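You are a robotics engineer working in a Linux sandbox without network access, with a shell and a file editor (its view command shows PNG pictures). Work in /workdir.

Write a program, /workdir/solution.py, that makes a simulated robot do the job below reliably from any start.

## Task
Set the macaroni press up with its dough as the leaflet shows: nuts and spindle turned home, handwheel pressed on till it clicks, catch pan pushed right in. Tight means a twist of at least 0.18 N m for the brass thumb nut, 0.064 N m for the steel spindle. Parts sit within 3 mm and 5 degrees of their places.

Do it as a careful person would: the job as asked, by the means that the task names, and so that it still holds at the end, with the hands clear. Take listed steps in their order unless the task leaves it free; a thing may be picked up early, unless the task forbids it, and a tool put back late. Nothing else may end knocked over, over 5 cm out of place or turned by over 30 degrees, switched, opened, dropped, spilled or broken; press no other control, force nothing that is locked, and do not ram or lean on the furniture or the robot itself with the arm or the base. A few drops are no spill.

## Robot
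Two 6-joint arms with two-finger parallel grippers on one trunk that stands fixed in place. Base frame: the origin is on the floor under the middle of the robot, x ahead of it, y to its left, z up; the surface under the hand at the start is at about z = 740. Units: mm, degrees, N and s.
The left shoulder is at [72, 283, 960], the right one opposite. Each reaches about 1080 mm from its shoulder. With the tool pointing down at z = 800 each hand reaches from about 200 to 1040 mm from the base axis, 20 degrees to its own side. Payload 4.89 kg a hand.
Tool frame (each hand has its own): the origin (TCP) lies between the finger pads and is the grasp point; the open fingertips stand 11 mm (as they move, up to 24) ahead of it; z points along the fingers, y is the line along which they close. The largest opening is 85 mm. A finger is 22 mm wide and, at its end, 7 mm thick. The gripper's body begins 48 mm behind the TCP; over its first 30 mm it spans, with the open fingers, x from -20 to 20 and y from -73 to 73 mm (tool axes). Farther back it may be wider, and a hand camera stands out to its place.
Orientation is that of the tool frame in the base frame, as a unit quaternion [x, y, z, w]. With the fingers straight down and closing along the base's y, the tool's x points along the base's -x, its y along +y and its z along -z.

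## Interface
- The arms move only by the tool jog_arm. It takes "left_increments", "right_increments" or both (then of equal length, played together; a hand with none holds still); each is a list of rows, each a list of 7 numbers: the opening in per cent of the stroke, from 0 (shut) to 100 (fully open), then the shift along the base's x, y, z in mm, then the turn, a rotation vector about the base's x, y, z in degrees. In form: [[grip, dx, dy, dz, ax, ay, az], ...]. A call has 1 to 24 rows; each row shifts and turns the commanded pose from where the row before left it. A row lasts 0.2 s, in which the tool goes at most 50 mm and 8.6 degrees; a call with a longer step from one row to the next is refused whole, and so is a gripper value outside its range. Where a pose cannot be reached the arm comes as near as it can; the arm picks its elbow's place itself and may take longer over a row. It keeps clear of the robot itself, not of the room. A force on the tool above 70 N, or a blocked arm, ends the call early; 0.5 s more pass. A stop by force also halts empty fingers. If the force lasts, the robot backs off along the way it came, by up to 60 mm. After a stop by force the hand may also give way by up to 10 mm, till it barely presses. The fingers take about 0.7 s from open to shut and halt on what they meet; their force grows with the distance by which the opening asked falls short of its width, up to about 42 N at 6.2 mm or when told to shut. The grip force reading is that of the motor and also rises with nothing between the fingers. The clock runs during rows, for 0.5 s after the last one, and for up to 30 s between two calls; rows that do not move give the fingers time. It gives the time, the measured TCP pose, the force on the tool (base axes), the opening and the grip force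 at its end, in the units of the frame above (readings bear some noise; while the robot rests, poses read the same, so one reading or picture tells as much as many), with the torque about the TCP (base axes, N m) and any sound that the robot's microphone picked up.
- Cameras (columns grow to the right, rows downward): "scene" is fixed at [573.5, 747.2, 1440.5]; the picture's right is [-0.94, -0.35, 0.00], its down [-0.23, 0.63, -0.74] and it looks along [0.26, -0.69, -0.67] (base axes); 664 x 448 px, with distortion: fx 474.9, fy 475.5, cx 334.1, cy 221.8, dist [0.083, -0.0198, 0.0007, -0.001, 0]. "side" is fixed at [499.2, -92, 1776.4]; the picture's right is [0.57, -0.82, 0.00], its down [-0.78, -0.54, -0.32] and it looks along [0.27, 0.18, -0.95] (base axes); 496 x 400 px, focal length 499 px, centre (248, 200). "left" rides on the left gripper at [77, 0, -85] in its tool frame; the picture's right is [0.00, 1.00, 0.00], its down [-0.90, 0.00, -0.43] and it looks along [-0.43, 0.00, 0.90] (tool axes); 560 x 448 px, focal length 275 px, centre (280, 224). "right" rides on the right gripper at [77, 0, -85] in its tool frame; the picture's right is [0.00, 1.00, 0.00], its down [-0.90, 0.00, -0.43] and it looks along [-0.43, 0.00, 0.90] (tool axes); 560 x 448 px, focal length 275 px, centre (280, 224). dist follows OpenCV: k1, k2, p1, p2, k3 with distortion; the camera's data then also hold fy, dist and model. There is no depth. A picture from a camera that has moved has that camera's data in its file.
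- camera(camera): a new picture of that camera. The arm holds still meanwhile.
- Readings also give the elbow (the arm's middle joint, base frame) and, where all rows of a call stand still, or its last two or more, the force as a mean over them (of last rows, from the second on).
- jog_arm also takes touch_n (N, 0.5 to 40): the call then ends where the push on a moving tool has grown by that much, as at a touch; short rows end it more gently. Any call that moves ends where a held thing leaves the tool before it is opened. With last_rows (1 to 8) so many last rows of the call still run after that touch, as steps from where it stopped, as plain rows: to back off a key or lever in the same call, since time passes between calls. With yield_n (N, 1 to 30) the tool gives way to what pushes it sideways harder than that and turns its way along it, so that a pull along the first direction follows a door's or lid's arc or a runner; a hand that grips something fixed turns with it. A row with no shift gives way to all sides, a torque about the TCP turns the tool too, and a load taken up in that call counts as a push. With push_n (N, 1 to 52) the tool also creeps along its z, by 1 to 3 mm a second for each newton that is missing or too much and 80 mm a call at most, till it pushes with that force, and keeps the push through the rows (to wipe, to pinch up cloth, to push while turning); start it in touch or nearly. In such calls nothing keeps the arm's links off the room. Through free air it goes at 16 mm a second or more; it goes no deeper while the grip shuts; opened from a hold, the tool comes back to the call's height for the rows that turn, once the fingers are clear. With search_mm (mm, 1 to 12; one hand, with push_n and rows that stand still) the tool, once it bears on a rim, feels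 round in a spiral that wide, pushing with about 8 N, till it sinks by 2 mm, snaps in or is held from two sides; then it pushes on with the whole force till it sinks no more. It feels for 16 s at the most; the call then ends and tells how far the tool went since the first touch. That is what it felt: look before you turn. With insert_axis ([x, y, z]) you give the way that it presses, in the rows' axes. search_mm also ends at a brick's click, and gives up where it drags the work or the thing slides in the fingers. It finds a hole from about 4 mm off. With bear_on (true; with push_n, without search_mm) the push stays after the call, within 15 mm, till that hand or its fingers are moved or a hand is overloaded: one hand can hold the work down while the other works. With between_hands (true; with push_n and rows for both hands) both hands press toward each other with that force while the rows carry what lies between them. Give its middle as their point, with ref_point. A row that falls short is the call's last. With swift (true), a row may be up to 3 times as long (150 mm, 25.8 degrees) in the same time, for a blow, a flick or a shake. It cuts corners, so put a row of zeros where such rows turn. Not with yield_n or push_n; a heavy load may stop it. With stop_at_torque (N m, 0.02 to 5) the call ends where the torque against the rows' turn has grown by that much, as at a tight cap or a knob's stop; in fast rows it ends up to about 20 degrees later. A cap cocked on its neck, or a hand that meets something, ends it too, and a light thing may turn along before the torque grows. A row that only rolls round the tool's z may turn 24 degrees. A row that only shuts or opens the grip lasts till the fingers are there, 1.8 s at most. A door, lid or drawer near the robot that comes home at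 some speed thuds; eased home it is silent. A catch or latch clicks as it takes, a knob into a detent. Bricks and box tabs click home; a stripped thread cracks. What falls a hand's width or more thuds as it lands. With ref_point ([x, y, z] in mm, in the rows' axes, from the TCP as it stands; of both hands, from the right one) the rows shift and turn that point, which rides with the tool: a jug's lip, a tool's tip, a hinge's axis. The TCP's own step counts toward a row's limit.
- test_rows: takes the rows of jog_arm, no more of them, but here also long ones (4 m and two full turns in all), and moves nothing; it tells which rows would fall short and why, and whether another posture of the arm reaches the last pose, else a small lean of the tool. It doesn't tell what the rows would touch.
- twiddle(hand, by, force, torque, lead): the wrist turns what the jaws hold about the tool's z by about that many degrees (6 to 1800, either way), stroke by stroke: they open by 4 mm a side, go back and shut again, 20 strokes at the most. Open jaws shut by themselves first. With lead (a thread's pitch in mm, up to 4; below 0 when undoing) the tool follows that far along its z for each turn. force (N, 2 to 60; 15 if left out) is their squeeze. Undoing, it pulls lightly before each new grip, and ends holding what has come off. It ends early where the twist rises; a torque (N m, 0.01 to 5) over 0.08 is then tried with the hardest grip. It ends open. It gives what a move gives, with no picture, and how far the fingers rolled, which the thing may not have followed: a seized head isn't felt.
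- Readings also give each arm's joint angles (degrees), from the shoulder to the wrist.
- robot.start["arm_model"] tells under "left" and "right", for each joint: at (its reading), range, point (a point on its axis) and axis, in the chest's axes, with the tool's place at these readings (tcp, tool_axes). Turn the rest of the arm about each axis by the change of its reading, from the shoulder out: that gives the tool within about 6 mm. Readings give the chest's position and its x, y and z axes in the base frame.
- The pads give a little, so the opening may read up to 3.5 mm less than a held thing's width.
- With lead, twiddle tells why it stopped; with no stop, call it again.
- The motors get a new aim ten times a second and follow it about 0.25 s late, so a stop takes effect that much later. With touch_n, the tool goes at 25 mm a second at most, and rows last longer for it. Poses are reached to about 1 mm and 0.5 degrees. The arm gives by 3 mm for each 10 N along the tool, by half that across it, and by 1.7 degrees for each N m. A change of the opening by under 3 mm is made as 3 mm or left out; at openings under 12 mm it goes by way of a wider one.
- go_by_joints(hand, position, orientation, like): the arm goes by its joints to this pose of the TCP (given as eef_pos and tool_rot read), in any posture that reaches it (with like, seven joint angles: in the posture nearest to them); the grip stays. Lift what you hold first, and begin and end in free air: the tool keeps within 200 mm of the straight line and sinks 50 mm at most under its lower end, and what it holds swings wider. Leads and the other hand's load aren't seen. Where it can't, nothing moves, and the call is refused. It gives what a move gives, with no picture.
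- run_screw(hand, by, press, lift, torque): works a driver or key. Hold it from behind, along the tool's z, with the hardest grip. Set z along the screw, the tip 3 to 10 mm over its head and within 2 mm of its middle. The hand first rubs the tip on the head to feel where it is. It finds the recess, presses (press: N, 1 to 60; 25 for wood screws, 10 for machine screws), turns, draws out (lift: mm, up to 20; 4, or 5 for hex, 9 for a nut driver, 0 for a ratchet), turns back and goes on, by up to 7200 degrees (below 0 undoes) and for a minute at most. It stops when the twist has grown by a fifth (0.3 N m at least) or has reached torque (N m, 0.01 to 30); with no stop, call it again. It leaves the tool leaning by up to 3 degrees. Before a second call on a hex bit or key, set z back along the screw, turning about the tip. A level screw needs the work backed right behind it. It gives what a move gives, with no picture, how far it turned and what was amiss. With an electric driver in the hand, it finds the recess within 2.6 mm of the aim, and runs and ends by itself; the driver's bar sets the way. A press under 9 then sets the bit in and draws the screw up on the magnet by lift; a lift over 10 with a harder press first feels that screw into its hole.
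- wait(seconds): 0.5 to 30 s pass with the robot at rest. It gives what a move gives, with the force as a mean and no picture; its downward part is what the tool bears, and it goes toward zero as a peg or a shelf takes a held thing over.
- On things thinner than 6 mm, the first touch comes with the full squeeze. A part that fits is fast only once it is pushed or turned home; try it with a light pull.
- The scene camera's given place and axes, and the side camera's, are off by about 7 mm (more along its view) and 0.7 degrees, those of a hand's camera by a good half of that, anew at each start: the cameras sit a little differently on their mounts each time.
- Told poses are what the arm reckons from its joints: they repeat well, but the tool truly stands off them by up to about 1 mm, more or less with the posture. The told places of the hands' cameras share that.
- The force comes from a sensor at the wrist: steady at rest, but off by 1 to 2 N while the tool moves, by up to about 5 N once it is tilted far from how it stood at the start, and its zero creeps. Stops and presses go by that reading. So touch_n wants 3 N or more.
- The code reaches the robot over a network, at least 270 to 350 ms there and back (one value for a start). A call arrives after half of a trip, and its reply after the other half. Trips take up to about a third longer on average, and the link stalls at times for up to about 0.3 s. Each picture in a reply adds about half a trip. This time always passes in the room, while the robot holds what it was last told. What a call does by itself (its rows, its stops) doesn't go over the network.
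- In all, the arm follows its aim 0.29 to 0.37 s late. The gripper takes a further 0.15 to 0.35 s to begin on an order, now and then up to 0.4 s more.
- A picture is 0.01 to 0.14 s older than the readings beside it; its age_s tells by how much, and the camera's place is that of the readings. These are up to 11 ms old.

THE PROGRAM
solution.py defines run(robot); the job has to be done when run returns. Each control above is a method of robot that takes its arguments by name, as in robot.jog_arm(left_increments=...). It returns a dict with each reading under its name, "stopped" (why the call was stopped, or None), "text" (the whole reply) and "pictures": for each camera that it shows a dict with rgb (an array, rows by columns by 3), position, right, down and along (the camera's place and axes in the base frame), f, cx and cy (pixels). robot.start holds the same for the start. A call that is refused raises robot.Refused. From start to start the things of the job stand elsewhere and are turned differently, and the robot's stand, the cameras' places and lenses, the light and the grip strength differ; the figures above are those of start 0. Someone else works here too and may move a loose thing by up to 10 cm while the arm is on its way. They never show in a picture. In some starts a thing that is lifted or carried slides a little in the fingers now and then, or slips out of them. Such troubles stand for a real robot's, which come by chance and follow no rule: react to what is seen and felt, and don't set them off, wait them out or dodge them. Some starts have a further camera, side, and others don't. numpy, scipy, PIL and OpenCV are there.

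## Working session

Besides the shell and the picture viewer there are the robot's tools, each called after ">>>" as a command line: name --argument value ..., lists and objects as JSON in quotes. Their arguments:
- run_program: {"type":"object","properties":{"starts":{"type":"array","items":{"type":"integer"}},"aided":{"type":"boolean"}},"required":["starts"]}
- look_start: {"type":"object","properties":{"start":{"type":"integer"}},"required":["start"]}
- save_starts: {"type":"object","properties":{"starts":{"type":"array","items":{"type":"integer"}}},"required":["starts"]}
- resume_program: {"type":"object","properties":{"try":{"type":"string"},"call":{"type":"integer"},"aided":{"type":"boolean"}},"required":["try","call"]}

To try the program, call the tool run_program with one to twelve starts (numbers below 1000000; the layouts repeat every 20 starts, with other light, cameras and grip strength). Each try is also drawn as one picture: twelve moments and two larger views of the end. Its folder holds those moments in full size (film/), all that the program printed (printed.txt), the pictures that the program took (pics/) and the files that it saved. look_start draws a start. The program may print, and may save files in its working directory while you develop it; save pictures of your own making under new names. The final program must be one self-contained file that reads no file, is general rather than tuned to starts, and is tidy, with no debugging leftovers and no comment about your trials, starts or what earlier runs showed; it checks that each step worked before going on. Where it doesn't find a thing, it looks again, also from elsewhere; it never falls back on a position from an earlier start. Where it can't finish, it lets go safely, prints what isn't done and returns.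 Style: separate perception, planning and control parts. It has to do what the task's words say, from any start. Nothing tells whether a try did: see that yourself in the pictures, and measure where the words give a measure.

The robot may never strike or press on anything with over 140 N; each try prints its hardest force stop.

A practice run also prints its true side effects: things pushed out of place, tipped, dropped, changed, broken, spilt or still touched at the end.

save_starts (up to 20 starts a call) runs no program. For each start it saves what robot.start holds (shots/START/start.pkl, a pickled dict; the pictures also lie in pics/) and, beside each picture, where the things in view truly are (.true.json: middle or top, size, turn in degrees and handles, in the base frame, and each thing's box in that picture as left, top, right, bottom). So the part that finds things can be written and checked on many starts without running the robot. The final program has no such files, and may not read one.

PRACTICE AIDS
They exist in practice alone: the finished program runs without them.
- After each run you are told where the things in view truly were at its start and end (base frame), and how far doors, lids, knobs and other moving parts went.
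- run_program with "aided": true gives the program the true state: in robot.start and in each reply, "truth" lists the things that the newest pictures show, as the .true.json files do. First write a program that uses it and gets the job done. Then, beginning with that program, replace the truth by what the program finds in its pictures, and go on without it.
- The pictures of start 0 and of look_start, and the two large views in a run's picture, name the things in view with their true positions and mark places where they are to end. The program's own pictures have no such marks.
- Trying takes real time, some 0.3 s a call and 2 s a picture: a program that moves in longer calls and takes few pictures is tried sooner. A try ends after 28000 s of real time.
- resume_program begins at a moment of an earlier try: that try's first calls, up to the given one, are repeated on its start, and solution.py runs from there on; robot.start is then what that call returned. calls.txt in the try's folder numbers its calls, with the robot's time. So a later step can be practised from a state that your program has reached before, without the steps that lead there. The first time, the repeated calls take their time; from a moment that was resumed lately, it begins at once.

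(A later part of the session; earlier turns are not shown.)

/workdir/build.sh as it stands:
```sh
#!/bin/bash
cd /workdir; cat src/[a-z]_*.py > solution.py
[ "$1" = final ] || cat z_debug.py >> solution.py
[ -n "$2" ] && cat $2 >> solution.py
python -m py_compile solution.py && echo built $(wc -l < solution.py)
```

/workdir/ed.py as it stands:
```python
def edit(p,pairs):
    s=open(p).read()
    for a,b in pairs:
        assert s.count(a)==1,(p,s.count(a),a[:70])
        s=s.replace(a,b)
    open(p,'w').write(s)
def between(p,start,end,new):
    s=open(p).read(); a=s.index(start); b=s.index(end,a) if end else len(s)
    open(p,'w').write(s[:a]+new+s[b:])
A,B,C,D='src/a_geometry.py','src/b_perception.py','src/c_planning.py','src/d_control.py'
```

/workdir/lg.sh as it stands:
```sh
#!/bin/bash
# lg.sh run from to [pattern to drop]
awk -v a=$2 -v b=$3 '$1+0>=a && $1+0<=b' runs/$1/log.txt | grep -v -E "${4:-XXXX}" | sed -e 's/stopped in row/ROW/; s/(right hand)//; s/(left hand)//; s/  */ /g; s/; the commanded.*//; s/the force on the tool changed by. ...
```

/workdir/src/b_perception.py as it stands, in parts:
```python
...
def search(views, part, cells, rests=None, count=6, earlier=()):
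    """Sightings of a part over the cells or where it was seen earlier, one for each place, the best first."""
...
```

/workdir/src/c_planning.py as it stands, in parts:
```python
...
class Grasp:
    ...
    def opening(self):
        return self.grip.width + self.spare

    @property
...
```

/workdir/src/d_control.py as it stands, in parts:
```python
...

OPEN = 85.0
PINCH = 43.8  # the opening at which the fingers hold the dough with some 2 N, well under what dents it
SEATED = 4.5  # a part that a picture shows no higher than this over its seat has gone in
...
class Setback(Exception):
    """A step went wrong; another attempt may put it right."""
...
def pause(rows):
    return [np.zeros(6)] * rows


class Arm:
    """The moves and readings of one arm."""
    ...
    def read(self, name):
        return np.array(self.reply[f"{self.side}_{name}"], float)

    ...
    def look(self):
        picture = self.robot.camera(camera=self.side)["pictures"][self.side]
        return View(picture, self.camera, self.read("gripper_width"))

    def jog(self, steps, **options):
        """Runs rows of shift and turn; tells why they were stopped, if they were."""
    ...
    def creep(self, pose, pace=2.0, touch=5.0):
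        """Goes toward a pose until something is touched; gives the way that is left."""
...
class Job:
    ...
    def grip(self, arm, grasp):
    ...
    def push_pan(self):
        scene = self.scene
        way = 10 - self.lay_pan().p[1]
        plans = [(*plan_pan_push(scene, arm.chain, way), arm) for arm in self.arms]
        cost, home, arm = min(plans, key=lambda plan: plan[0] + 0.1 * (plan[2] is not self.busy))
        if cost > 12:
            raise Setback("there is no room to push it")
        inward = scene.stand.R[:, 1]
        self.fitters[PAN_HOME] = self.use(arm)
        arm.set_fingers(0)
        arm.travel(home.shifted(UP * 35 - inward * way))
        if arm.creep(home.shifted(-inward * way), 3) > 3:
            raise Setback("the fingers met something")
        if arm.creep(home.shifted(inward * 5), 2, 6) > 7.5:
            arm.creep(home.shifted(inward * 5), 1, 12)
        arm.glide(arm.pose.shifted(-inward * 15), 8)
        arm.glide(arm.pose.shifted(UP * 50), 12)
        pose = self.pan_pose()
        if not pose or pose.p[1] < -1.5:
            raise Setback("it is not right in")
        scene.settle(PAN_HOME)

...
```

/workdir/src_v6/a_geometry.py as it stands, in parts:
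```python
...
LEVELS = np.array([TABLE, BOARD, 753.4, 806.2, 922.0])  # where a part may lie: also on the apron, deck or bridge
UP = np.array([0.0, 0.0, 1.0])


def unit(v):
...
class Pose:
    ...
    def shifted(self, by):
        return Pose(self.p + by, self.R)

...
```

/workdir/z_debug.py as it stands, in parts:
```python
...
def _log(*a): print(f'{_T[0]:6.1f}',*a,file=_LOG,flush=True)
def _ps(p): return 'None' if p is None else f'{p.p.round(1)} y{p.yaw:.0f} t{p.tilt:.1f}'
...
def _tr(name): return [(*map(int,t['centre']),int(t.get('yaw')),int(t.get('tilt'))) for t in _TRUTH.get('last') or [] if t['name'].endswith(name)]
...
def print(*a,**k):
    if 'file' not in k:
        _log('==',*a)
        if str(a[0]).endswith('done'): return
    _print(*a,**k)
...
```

View /workdir/runs/033_start238/film.png

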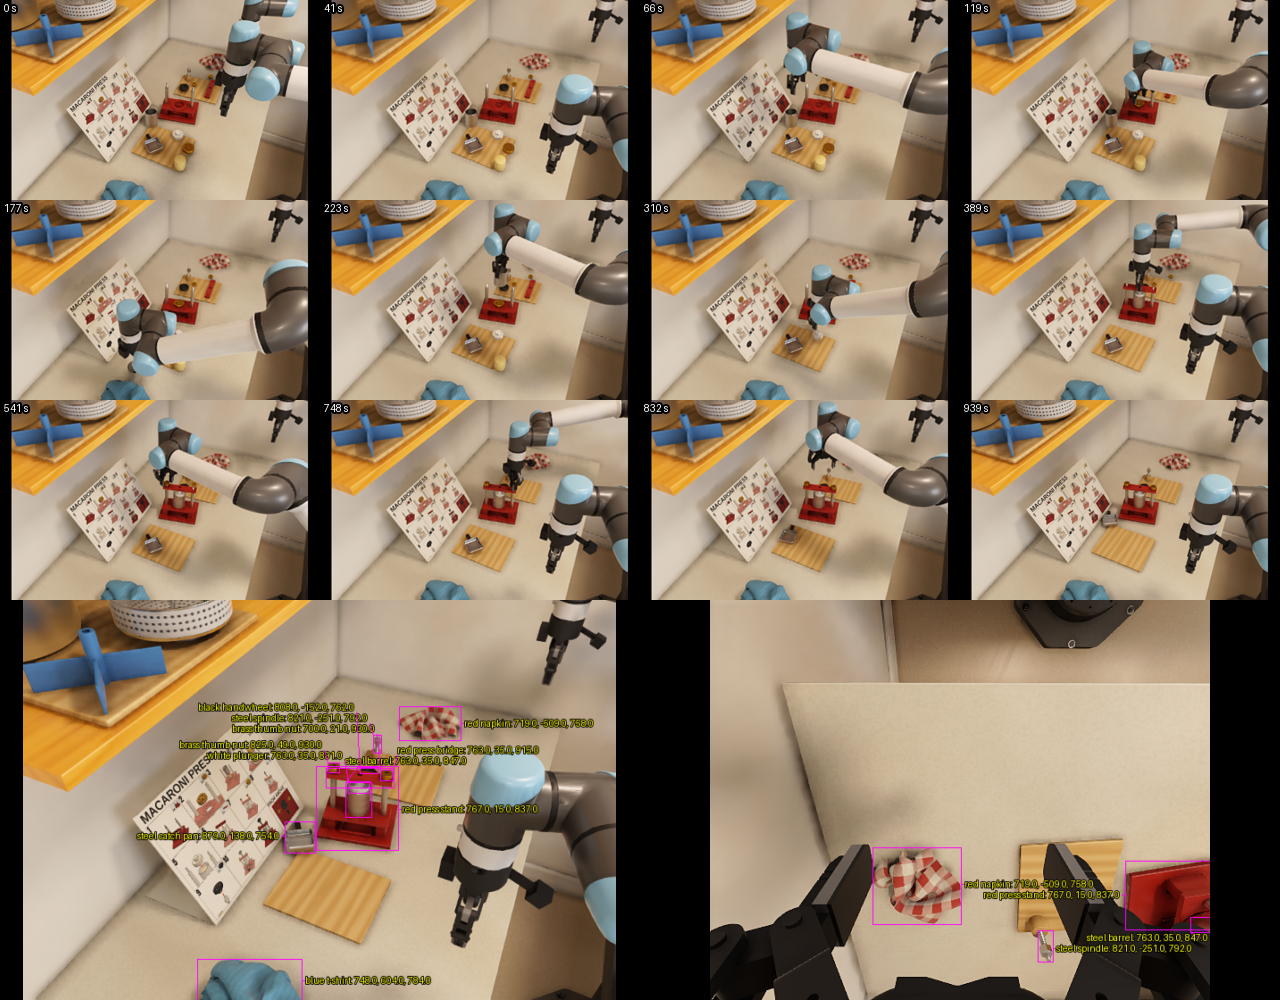

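```bash
cd /workdir; cat > t75.py <<'EOF'
import re,glob,collections
lifts=collections.Counter(); drops=collections.Counter()
for d in sorted(glob.glob('runs/02[2-9]_*')+glob.glob('runs/03*')):
    try: L=open(d+'/log.txt').read().split('\n')
    except: continue
    part=None; ev=[]
    for i,l in enumerate(L):
        m=re.search(r'recognise (\w+) ',l)
        if m and m.group(1)!='holder': part=m.group(1)
        if ' jog ' in l and ' n6 p' in l and re.search(r'w[\d.]+/(0|4[0-4]) ff',l) and ' n1 p' in L[i-1] and 'Mz' in l and (part!='dough' or ' n1 p' in L[i-2]) and 'screw' not in L[i-2]:
            z=lambda s:float(re.search(r'p\[([^\]]*)\]',s).group(1).split()[2])
            if z(l)<850: lifts[part]+=1; z0=z(l); t0=float(l.split()[0])
        if ' jog ' in l and 'left the tool' in l:
            drops[part]+=1
            z=float(re.search(r'p\[([^\]]*)\]',l).group(1).split()[2])
            ev.append(f"{part}@{re.search(r'row (\d+)',l).group(1)}/z{z:.0f}")
    if ev: print(d[5:],ev)
print(lifts,drops)
EOF
python t75.py; grep -h "held pan" runs/03[023]*/log.txt | cut -c1-170 | head -40
```

```text
023_start42 ['None@1/z812', 'None@1/z812', 'None@1/z812', 'None@1/z812', 'None@1/z812', 'None@1/z812', 'None@1/z812']
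023_start59 ['None@1/z812', 'None@1/z813', 'None@1/z813', 'None@1/z813', 'None@1/z813', 'None@1/z812', 'None@1/z812', 'None@1/z812', 'None@1/z812', 'None@1/z812', 'None@1/z812', 'None@1/z812']
025_start61 ['None@1/z803', 'None@1/z803']
025_start62 ['None@1/z803', 'None@1/z803']
025_start63 ['None@1/z803', 'None@1/z802', 'None@1/z802']
025_start72 ['None@4/z803', 'None@1/z803']
025_start73 ['None@1/z802', 'None@1/z803']
025_start75 ['None@1/z803', 'None@1/z802']
026_start101 ['None@1/z803', 'None@5/z910', 'None@4/z892', 'None@6/z793', 'None@15/z1000']
026_start103 ['None@14/z997']
026_start104 ['None@10/z993', 'None@1/z773', 'None@1/z794', 'None@6/z818']
026_start107 ['None@9/z991']
026_start110 ['None@6/z846', 'None@6/z846']
026_start113 ['None@1/z803']
026_start117 ['None@4/z938', 'None@6/z842', 'None@1/z802']
026_start119 ['None@1/z804']
027_start122 ['spindle@1/z783', 'spindle@4/z793']
027_start129 ['die@5/z796']
028_start142 ['spindle@1/z786']
028_start151 ['spindle@7/z853']
030_start182 ['dough@1/z803']
030_start185 ['dough@1/z773', 'dough@1/z794']
030_start186 ['die@6/z801', 'die@10/z797']
030_start189 ['dough@1/z773']
030_start191 ['barrel@8/z1017', 'dough@1/z795', 'nut@5/z916', 'nut@11/z995', 'nut@14/z801']
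030_start192 ['dough@1/z803']
030_start194 ['dough@1/z773', 'nut@5/z920']
030_start195 ['dough@1/z803']
030_start196 ['die@5/z902', 'dough@11/z1002']
031_start180 ['dough@1/z877']
031_start182 ['dough@1/z802', 'dough@1/z877', 'dough@1/z877', 'dough@1/z877', 'dough@1/z877', 'dough@1/z878', 'dough@2/z882']
031_start192 ['dough@1/z805', 'dough@1/z908', 'dough@1/z877', 'dough@1/z877', 'dough@1/z877']
031_start196 ['dough@1/z876']
032_start201 ['dough@1/z803', 'nut@6/z801', 'spindle@8/z878']
032_start204 ['dough@1/z774', 'dough@1/z794']
032_start207 ['die@13/z974', 'dough@1/z797', 'dough@1/z794']
032_start208 ['dough@1/z803']
032_start210 ['dough@1/z793']
032_start218 ['die@6/z800']
033_start224 ['dough@1/z795']
033_start227 ['dough@1/z796', 'dough@1/z795']
033_start228 ['dough@1/z803']
033_start230 ['dough@13/z827', 'pan@7/z933']
033_start233 ['dough@1/z804']
033_start236 ['handwheel@16/z1055']
033_start238 ['dough@1/z804', 'pan@5/z928', 'pan@6/z943']
Counter() Counter({None: 50, 'dough': 37, 'die': 6, 'spindle': 5, 'nut': 5, 'pan': 3, 'barrel': 1, 'handwheel': 1})
 952.3  held pan 0.53 [0. 0. 0. 0. 0. 0.] at [641.4   3.7 874.7] t0 []
 793.9  held pan 0.51 [0. 0. 0. 0. 0. 0.] at [665.2 -71.6 874.1] t0 []
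 935.5  held pan 0.68 [-0.59 -0.   -0.27 -0.01 -1.64  0.01] at [686.2  81.4 876.1] t2 []
1119.5  held pan 0.70 [ 5.48 -0.    6.73 -0.01 12.39  0.01] at [643.7 -68.  865.6] t12 []
1079.3  held pan 0.50 [0. 0. 0. 0. 0. 0.] at [576.7  24.3 875.6] t0 []
1266.3  held pan 0.70 [ 0.23 -0.   -1.39 -0.   -1.43 -0.  ] at [692.6  33.  875.3] t2 []
 836.4  held pan 0.54 [-0.19  0.    3.41  0.    0.17 -0.  ] at [626.6  19.2 871.2] t0 []
 807.4  held pan 0.42 [0. 0. 0. 0. 0. 0.] at [619.7   6.3 875.1] t0 []
 891.9  held pan 0.64 [0. 0. 0. 0. 0. 0.] at [580.3  27.1 875.1] t0 []
1086.8  held pan 0.68 [0. 0. 0. 0. 0. 0.] at [563.2 162.  875.4] t0 []
 789.0  held pan 0.48 [0. 0. 0. 0. 0. 0.] at [586.9 -85.3 874.8] t0 [(584, -104, 873, -7, 2)]
 239.2  held pan 0.67 [0. 0. 0. 0. 0. 0.] at [739.7 -78.5 874.1] t1 [(749, -93, 873, 31, 1)]
1015.0  held pan 0.00 [0. 0. 0. 0. 0. 0.] at [589.4  52.8 875.7] t0 [(573, 55, 875, -97, 1)]
 996.5  held pan 0.00 [0. 0. 0. 0. 0. 0.] at [565.2  26.4 874.7] t0 [(557, 41, 875, -152, 1)]
 160.9  held pan 0.61 [0. 0. 0. 0. 0. 0.] at [770.   14.6 874.2] t0 [(785, 10, 873, 71, 0)]
 971.2  held pan 0.64 [0. 0. 0. 0. 0. 0.] at [632.  -26.1 873.9] t0 [(631, -7, 875, 179, 1)]
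 903.5  held pan 0.00 [0. 0. 0. 0. 0. 0.] at [610.1  93.5 875.1] t0 [(606, 110, 875, -169, 0)]
 694.2  held pan 0.00 [0. 0. 0. 0. 0. 0.] at [711.  -98.8 875.6] t1 [(707, -116, 876, -12, 0)]
 889.3  held pan 0.00 [0. 0. 0. 0. 0. 0.] at [767.6 -58.7 874.6] t0 [(763, -78, 872, -12, 3)]
 921.0  held pan 0.00 [0. 0. 0. 0. 0. 0.] at [780.8 405.4 784.2] t0 [(692, 406, 775, -90, 150)]
 901.5  held pan 0.00 [0. 0. 0. 0. 0. 0.] at [716.9 -88.9 874.2] t0 [(700, -91, 874, -87, 0)]
 851.9  held pan 0.00 [0. 0. 0. 0. 0. 0.] at [665.3 -73.7 874.9] t0 [(659, -57, 874, -164, 0)]
 813.5  held pan 0.00 [0. 0. 0. 0. 0. 0.] at [727.2 -89.  875.6] t0 [(730, -107, 875, 7, 1)]
1079.9  held pan 0.00 [0. 0. 0. 0. 0. 0.] at [592.2  50.7 874.2] t0 [(573, 53, 874, -96, 1)]
1054.1  held pan 0.00 [0. 0. 0. 0. 0. 0.] at [566.1  24.  874. ] t0 [(556, 39, 874, -149, 0)]
 162.2  held pan 0.56 [0. 0. 0. 0. 0. 0.] at [768.3  15.4 873.9] t0 [(783, 10, 873, 71, 0)]
1140.1  held pan 0.76 [0. 0. 0. 0. 0. 0.] at [630.9 -24.5 875.3] t0 [(631, -5, 874, -180, 1)]
 907.4  held pan 0.00 [0. 0. 0. 0. 0. 0.] at [606.   94.4 874.6] t0 [(603, 111, 874, -168, 0)]
 946.7  held pan 0.72 [0. 0. 0. 0. 0. 0.] at [564.2 160.  874.3] t0 [(567, 177, 874, 171, 0)]
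1016.3  held pan 0.00 [0. 0. 0. 0. 0. 0.] at [716.7 -89.7 873.7] t0 [(699, -90, 874, -87, 0)]
```

```bash
cd /workdir; cat > e81.py <<'EOF'
from ed import *
edit(A,[('''UP = np.array([0.0, 0.0, 1.0])
''','''UP = np.array([0.0, 0.0, 1.0])
OPEN = 85.0  # the widest opening of the fingers
''')])
edit(D,[('OPEN = 85.0\n','')])
edit(C,[('        return self.grip.width + self.spare\n','        return min(self.grip.width + self.spare, OPEN)\n')])
EOF
python e81.py; W=210 ./lg.sh 033_start228 1000 1210 "look #"; tail -22 runs/033_start238/calls.txt | cut -c1-120; cat x_drop.py x_fall.py
```

```text
1000.9 jog r n17 p[ 429.5 -420.1 1040.5] roll-21 w85.2/85 ff0.1 F[-0.5 0.8 0.9] Mz-0.01 
1008.8 jog l n29 p[ 740.7 21.5 1000. ] roll165 w85.2/85 ff0.1 F[ 0.4 -0.2 0.2] Mz0.02 
1012.1 jog l n9 p[ 740.6 21.4 1000.1] roll124 w85.2/85 ff0.1 F[0.9 0.4 0.9] Mz0.01 
1012.1 stand [682.2 17.4 739.2] y95 t0.0 moved 1.3 [(701, 19, 837, 95, 0)] 0.77
1012.1 on press pan 0.71 [734.1 22. 753.8] y95 t0.9
1012.1 pan on stand [ 0.2 -52.2 14.6] y0 t0.9 [(750, 24, 764, 95, 0)]
1012.1 plan_pan_push 2.21 [757.8 48.5 783.9] y95 t140.0
1012.1 plan_pan_push 0.50 [770.2 3.6 785.9] y-96 t144.5
1024.0 jog l n23 p[ 429.7 419.2 1039.7] roll21 w85.2/85 ff0.1 F[ 0.4 -0.3 -0.1] Mz-0.01 
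1026.4 jog r n1 p[ 429.4 -420.2 1040.5] roll-21 w0.0/0 ff34.4 F[0.2 0.6 0.3] Mz-0.01 
1034.0 jog r n28 p[832.2 9.2 819.7] roll-82 w0.0/0 ff35.1 F[0.1 2.2 3.6] Mz0.14 
1037.4 jog r n12 {'touch_n': 5.0} p[832.2 9. 792.6] roll-82 w0.0/0 ff34.4 F[1. 2.2 3.2] Mz0.21 ROW 12 : TOUCH
1037.4 == pan: the fingers met something
1038.8 jog r n2 p[832.1 9.1 792.6] roll-82 w0.0/0 ff34.6 F[0.6 2.5 3.3] Mz0.19 
1040.5 jog r n1 p[832.2 9.3 793.1] roll-82 w12.0/12 ff0.1 F[-1.2 2.1 5. ] Mz0.17 
1043.7 jog r n11 {'touch_n': 6} p[842.4 -4.8 816.7] roll-83 w12.0/12 ff0.0 F[0.7 2.6 3.5] Mz0.18 
1045.1 jog r n2 p[842.4 -4.7 816.6] roll-83 w12.0/12 ff0.0 F[1. 2.5 3.4] Mz0.2 
1050.1 jog r n20 p[ 741.7 22.2 1000. ] roll-131 w85.2/85 ff0.0 F[-0.3 0.9 0.2] Mz-0.03 
1060.5 jog r n39 p[ 741.7 22.2 1028.8] roll145 w85.2/85 ff0.1 F[0. 0.3 0.3] Mz-0.02 
1060.5 stand [681.6 16.8 739.4] y95 t0.0 moved 0.8 [(701, 19, 837, 95, 0)] 0.73
1060.5 on press pan 0.67 [734.2 22. 754.5] y95 t1.5
1060.5 pan on stand [ 0.6 -52.9 15.1] y0 t1.5 [(750, 24, 764, 95, 0)]
1060.5 plan_pan_push 2.19 [757.1 48.1 784.1] y95 t140.0
1060.5 plan_pan_push 0.50 [769.7 3.2 786.1] y-96 t144.5
1069.3 jog r n1 p[ 741.7 22.2 1028.8] roll145 w0.0/0 ff34.7 F[0.1 0.2 0.5] Mz-0.02 
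1080.7 jog r n47 p[833.1 9.8 820.2] roll-82 w0.0/0 ff34.3 F[0.6 1.6 4. ] Mz0.16 
1084.1 jog r n12 {'touch_n': 5.0} p[832.6 8.5 787. ] roll-82 w0.0/0 ff34.7 F[0.5 2.9 3.3] Mz0.21 
1085.5 jog r n2 p[832.7 8.4 787.2] roll-82 w0.0/0 ff34.2 F[0.4 3. 3.5] Mz0.21 
1094.5 jog r n35 {'touch_n': 6} p[765.8 1.3 787.1] roll-82 w0.0/0 ff34.4 F[0.6 2.2 3.4] Mz0.17 
1095.9 jog r n2 p[765.8 1.4 786.9] roll-82 w0.0/0 ff34.7 F[0.6 2.2 3.6] Mz0.17 
1097.9 jog r n5 p[780.6 2.4 786.7] roll-82 w0.0/0 ff33.9 F[0.7 2.3 3.2] Mz0.19 
1100.4 jog r n8 p[780.5 2.7 836.9] roll-82 w0.0/0 ff34.5 F[-0.2 2.8 3. ] Mz0.14 
1105.2 jog r n19 p[741. 21.7 999.5] roll-131 w85.2/85 ff0.0 F[0.1 0.8 1. ] Mz-0.02 
1115.6 jog r n39 p[ 741.2 21.8 1029.1] roll146 w85.2/85 ff0.0 F[-0.4 1.1 0.9] Mz-0.03 
1115.6 stand [681.7 16.7 739.4] y95 t0.0 moved 0.2 [(701, 19, 837, 95, 0)] 0.74
1115.6 on press pan 0.46 [683.2 16.5 753.3] y97 t0.1
1115.6 pan on stand [-0.3 -1.5 14. ] y2 t0.1 [(700, 20, 764, 97, 0)]
1115.6 == pan: it is not right in
1119.2 jog r n2 p[ 741.2 21.8 1029.2] roll146 w85.2/85 ff0.0 F[-0.4 0.9 1. ] Mz-0.02 
1126.6 jog r n27 p[ 631.1 -313.1 1045.1] roll-2 w85.2/85 ff0.0 F[-0.3 1.4 0.5] Mz-0.02 
1129.7 jog r n8 p[ 791.4 -283.6 1045.4] roll0 w85.2/85 ff0.0 F[ 0. 1.5 -0.1] Mz-0.02 
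1132.9 jog r n8 p[ 712.3 -152.8 1044.6] roll12 w85.2/85 ff0.1 F[-0.7 0.9 0.9] Mz-0.02 
1132.9 search pan [85, 86, 87] ['0.26 [884.5 38.4 750.5] y-69 t1.3', '0.26 [812.7 24.7 738.7] y94 t1.0', '0.24 [907.1 46.7 744. ] y-66 t2.7']
1143.0 jog r n26 p[740.6 22.3 999.6] roll-132 w85.2/85 ff0.1 F[-0.4 2. 1.6] Mz-0.01 
1153.4 jog r n39 p[ 741. 22.2 1029.3] roll146 w85.2/85 ff0.0 F[-0.1 1.2 1.5] Mz-0.02 
1153.4 stand [681.9 16.9 739.3] y95 t0.0 moved 0.3 [(701, 19, 837, 95, 0)] 0.74
1153.4 on press pan 0.48 [682.4 18.6 753.1] y94 t0.2
1153.4 pan on stand [ 1.7 -0.6 13.7] y-1 t0.2 [(700, 20, 764, 97, 0)]
1153.4 plan_pan_push 0.32 [767.4 32.8 786.1] y102 t152.0
1153.4 plan_pan_push 0.25 [768.9 16.2 786.1] y-92 t152.0
1161.3 jog r n1 p[ 741. 22.2 1029.3] roll145 w0.0/0 ff34.0 F[-0.1 1.4 1.3] Mz-0.02 
1172.3 jog r n45 p[780.4 17.3 821.7] roll-79 w0.0/0 ff33.7 F[0. 1.4 2.9] Mz0.09 
1175.7 jog r n12 {'touch_n': 5.0} p[778.7 17.3 784.9] roll-79 w0.0/0 ff33.2 F[0.2 2.1 3. ] Mz0.15 
1177.0 jog r n2 p[778.7 17.3 785.1] roll-79 w0.0/0 ff33.5 F[0.2 2.1 3. ] Mz0.14 
1179.7 jog r n8 {'touch_n': 6} p[768.1 15.5 786.5] roll-79 w0.0/0 ff33.6 F[1.2 1.4 3.2] Mz0.09 ROW 8 : TOUCH
1181.7 jog r n5 p[782.7 16.7 785.8] roll-79 w0.0/0 ff33.4 F[-0.4 1.8 3.1] Mz0.08 
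1184.3 jog r n8 p[782.8 16.6 835.8] roll-80 w0.0/0 ff34.3 F[-0.3 2. 2. ] Mz0.08 
1189.5 jog r n21 p[741. 22.8 999.4] roll-131 w85.2/85 ff0.0 F[-0.1 0.9 0.5] Mz0.0 
1199.8 jog r n39 p[ 741.3 22.3 1029.2] roll145 w85.2/85 ff0.1 F[-0.5 1. 0.2] Mz-0.03 
1199.8 stand [681.7 16.9 739.2] y95 t0.0 moved 0.2 [(701, 19, 837, 95, 0)] 0.73
1199.8 on press pan 0.49 [681.7 17.4 752.9] y95 t0.2
1199.8 pan on stand [ 0.5 -0. 13.7] y-0 t0.2 [(698, 20, 764, 95, 0)]
1199.8 == pan: done
1209.9 jog r n30 p[ 428.7 -419.2 1039.6] roll-21 w85.2/85 ff0.0 F[-0.4 1.6 0.6] Mz-0.02 
1209.9 END
355 873.0 s jog_arm
356 878.3 s jog_arm
357 878.6 s camera
358 881.4 s jog_arm
359 881.6 s camera
360 884.4 s jog_arm
361 884.6 s camera
362 893.2 s jog_arm
363 893.5 s camera
364 896.8 s jog_arm
365 897.0 s camera
366 904.0 s jog_arm
367 904.2 s camera
368 908.3 s jog_arm
369 908.6 s camera
370 914.5 s jog_arm
371 914.8 s camera
372 920.8 s jog_arm
373 924.5 s jog_arm
374 924.8 s camera
375 936.3 s jog_arm
376 938.6 s jog_arm

def _assemble(self):
    self.attempt("right side", self.get_to_know, self.right, [BRIDGE, NUT, SPINDLE, HANDWHEEL])
    self.attempt("left side", self.get_to_know, self.left, [DIE, BARREL, DOUGH, PLUNGER, PAN])
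    rng=np.random.default_rng(int(abs(self.scene.stand.p[0])*1000))
    by={s.part.name:s for s in [*SEATS,PAN_HOME]}
    for name in _PLAN:
        seat=by[name]
        for cycle in range(_CYCLES+1):
            if _T[0]>_LIMIT: return
            t0=_T[0]
            if not self.tried('TEST',self.attempt,name,self.fetch,seat):
                _print('RESULT',name,cycle,'FAILED'); _log('RESULT',name,cycle,'FAILED'); self.tried('x',self.free_hand,True); break
            arm=self.busy; arm.look()
            _log('RESULT',name,cycle,f'{_T[0]-t0:.0f}s',_tr(name))
            if cycle==_CYCLES:
                self.tried('x',self.free_hand,False); break
            R=turn(unit([*rng.normal(size=2),0])*rng.uniform(0,_TILT)) @ arm.pose.R
            self.tried('drop',arm.glide,arm.pose.shifted(UP*rng.uniform(20,150)),30)
            if arm.chain.posture(Pose(arm.pose.p,R)): self.tried('drop',arm.glide,Pose(arm.pose.p,R),30)
            arm.opening=arm.read('gripper_width')+8; arm.jog(pause(1))
            _log('DROP',name,_ps(arm.pose))
            self.free_hand(False)
Job.assemble=_assemble
_CYCLES,_LIMIT,_TILT=3,650,12; ATTEMPTS=5
_PLAN=['spindle','pan','nut']

_WAYS=[(34,61),(31,46.9),(31,49.5),(14,61)]
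def run(robot):
    try:
        job=Job(robot); scene=job.scene
        job.attempt("left side", job.get_to_know, job.left, [DIE, BARREL, DOUGH, PLUNGER, PAN])
        job.attempt("die", job.put_in, SEATS[0])
        seat=SEATS[2]; got={}
        def first():
            got['arm']=job.fetch(seat); got['tool']=job.bring(got['arm'],seat)
        job.attempt('dough',first)
        arm,tool=got['arm'],got['tool']; home=tool.shifted(-UP*seat.rest)
        def where():
            arm.look(); t=[t for t in _TRUTH['last'] if t['name'].endswith('dough')][0]
            return np.array(t['centre']),t['tilt']
        out=[]
        for k in range(20):
            height,width=_WAYS[k%len(_WAYS)]
            arm.glide(home.shifted(UP*height),8)
            a,ta=where(); at=arm.pose; ff=arm.grip_force()
            arm.opening=width; arm.jog(pause(4)); w=arm.read('gripper_width')
            b,tb=where()
            d=(b-a)@at.R
            _log('FALL',k%len(_WAYS),f'h{a[2]-849:.0f} ff{ff:.1f} w{w} tilt {ta} {tb} z{b[2]:.0f} d {d[0]:.1f} {d[1]:.1f}')
            out.append(f'{k%len(_WAYS)}:{np.hypot(*d[:2]):.1f}')
            if abs(b[2]-849)>3 and tb>20: break
            arm.set_fingers(62)
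            b,tb=where()
            if k==0: off=at.p-a
            arm.glide(Pose([*(b+off)[:2],home.p[2]],home.R),8)
            arm.opening=PINCH; arm.jog(pause(1))
            if arm.grip_force()<1.3:
                arm.set_fingers(62); arm.opening=PINCH-1.5; arm.jog(pause(1))
        _print(' '.join(out))
    except Exception: _log(_tb.format_exc()); _print(_tb.format_exc()[-600:])
    finally: _log('END'); _pk.dump(_PICS,open('pics.pkl','wb'))
```

```bash
cd /workdir; cat > e82.py <<'EOF'
from ed import *
edit(D,[('''        if arm.creep(home.shifted(inward * 5), 2, 6) > 7.5:
            arm.creep(home.shifted(inward * 5), 1, 12)
''','''        left = arm.creep(home.shifted(inward * 10), 2, 6)
        if left > 12.5:
            left = arm.creep(home.shifted(inward * 10), 1, 12)
'''),
('''        if not pose or pose.p[1] < -1.5:
''','''        if not (pose.p[1] > -1.5 if pose else 1.5 < left < 12.5):  # seen to be in, or hidden and felt at its stop
''')])
EOF
python e82.py
cat > x_slip.py <<'EOF'

_move=Arm.move; _DROPS={}; _RNG=[]
def _slipmove(self,steps):
    if not _RNG and self.scene.stand: _RNG.append(np.random.default_rng(int(abs(self.scene.stand.p[0])*1e4)))
    g=self.grasp
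    if g and len(steps)>12 and g.part.name in _PARTS and _DROPS.get(g.part.name,0)<_MOST and _RNG[0].random()<_P:
        _DROPS[g.part.name]=_DROPS.get(g.part.name,0)+1
        _move(self,steps[:int(_RNG[0].integers(3,min(len(steps)-3,22)))])
        keep=self.opening; self.opening=min(OPEN,self.read('gripper_width')+8); self.jog(pause(1)); self.look()
        _log('FORCED DROP',g.part.name,_ps(self.pose),_tr(g.part.name))
        self.opening=keep; self.jog(pause(1))
        raise Setback('forced drop')
    _move(self,steps)
Arm.move=_slipmove
_PARTS=['die','barrel','plunger','bridge','nut','spindle','handwheel','pan','dough']; _MOST=1; _P=0.5
EOF
./build.sh debug x_slip.py
```

```text
built 2010
```

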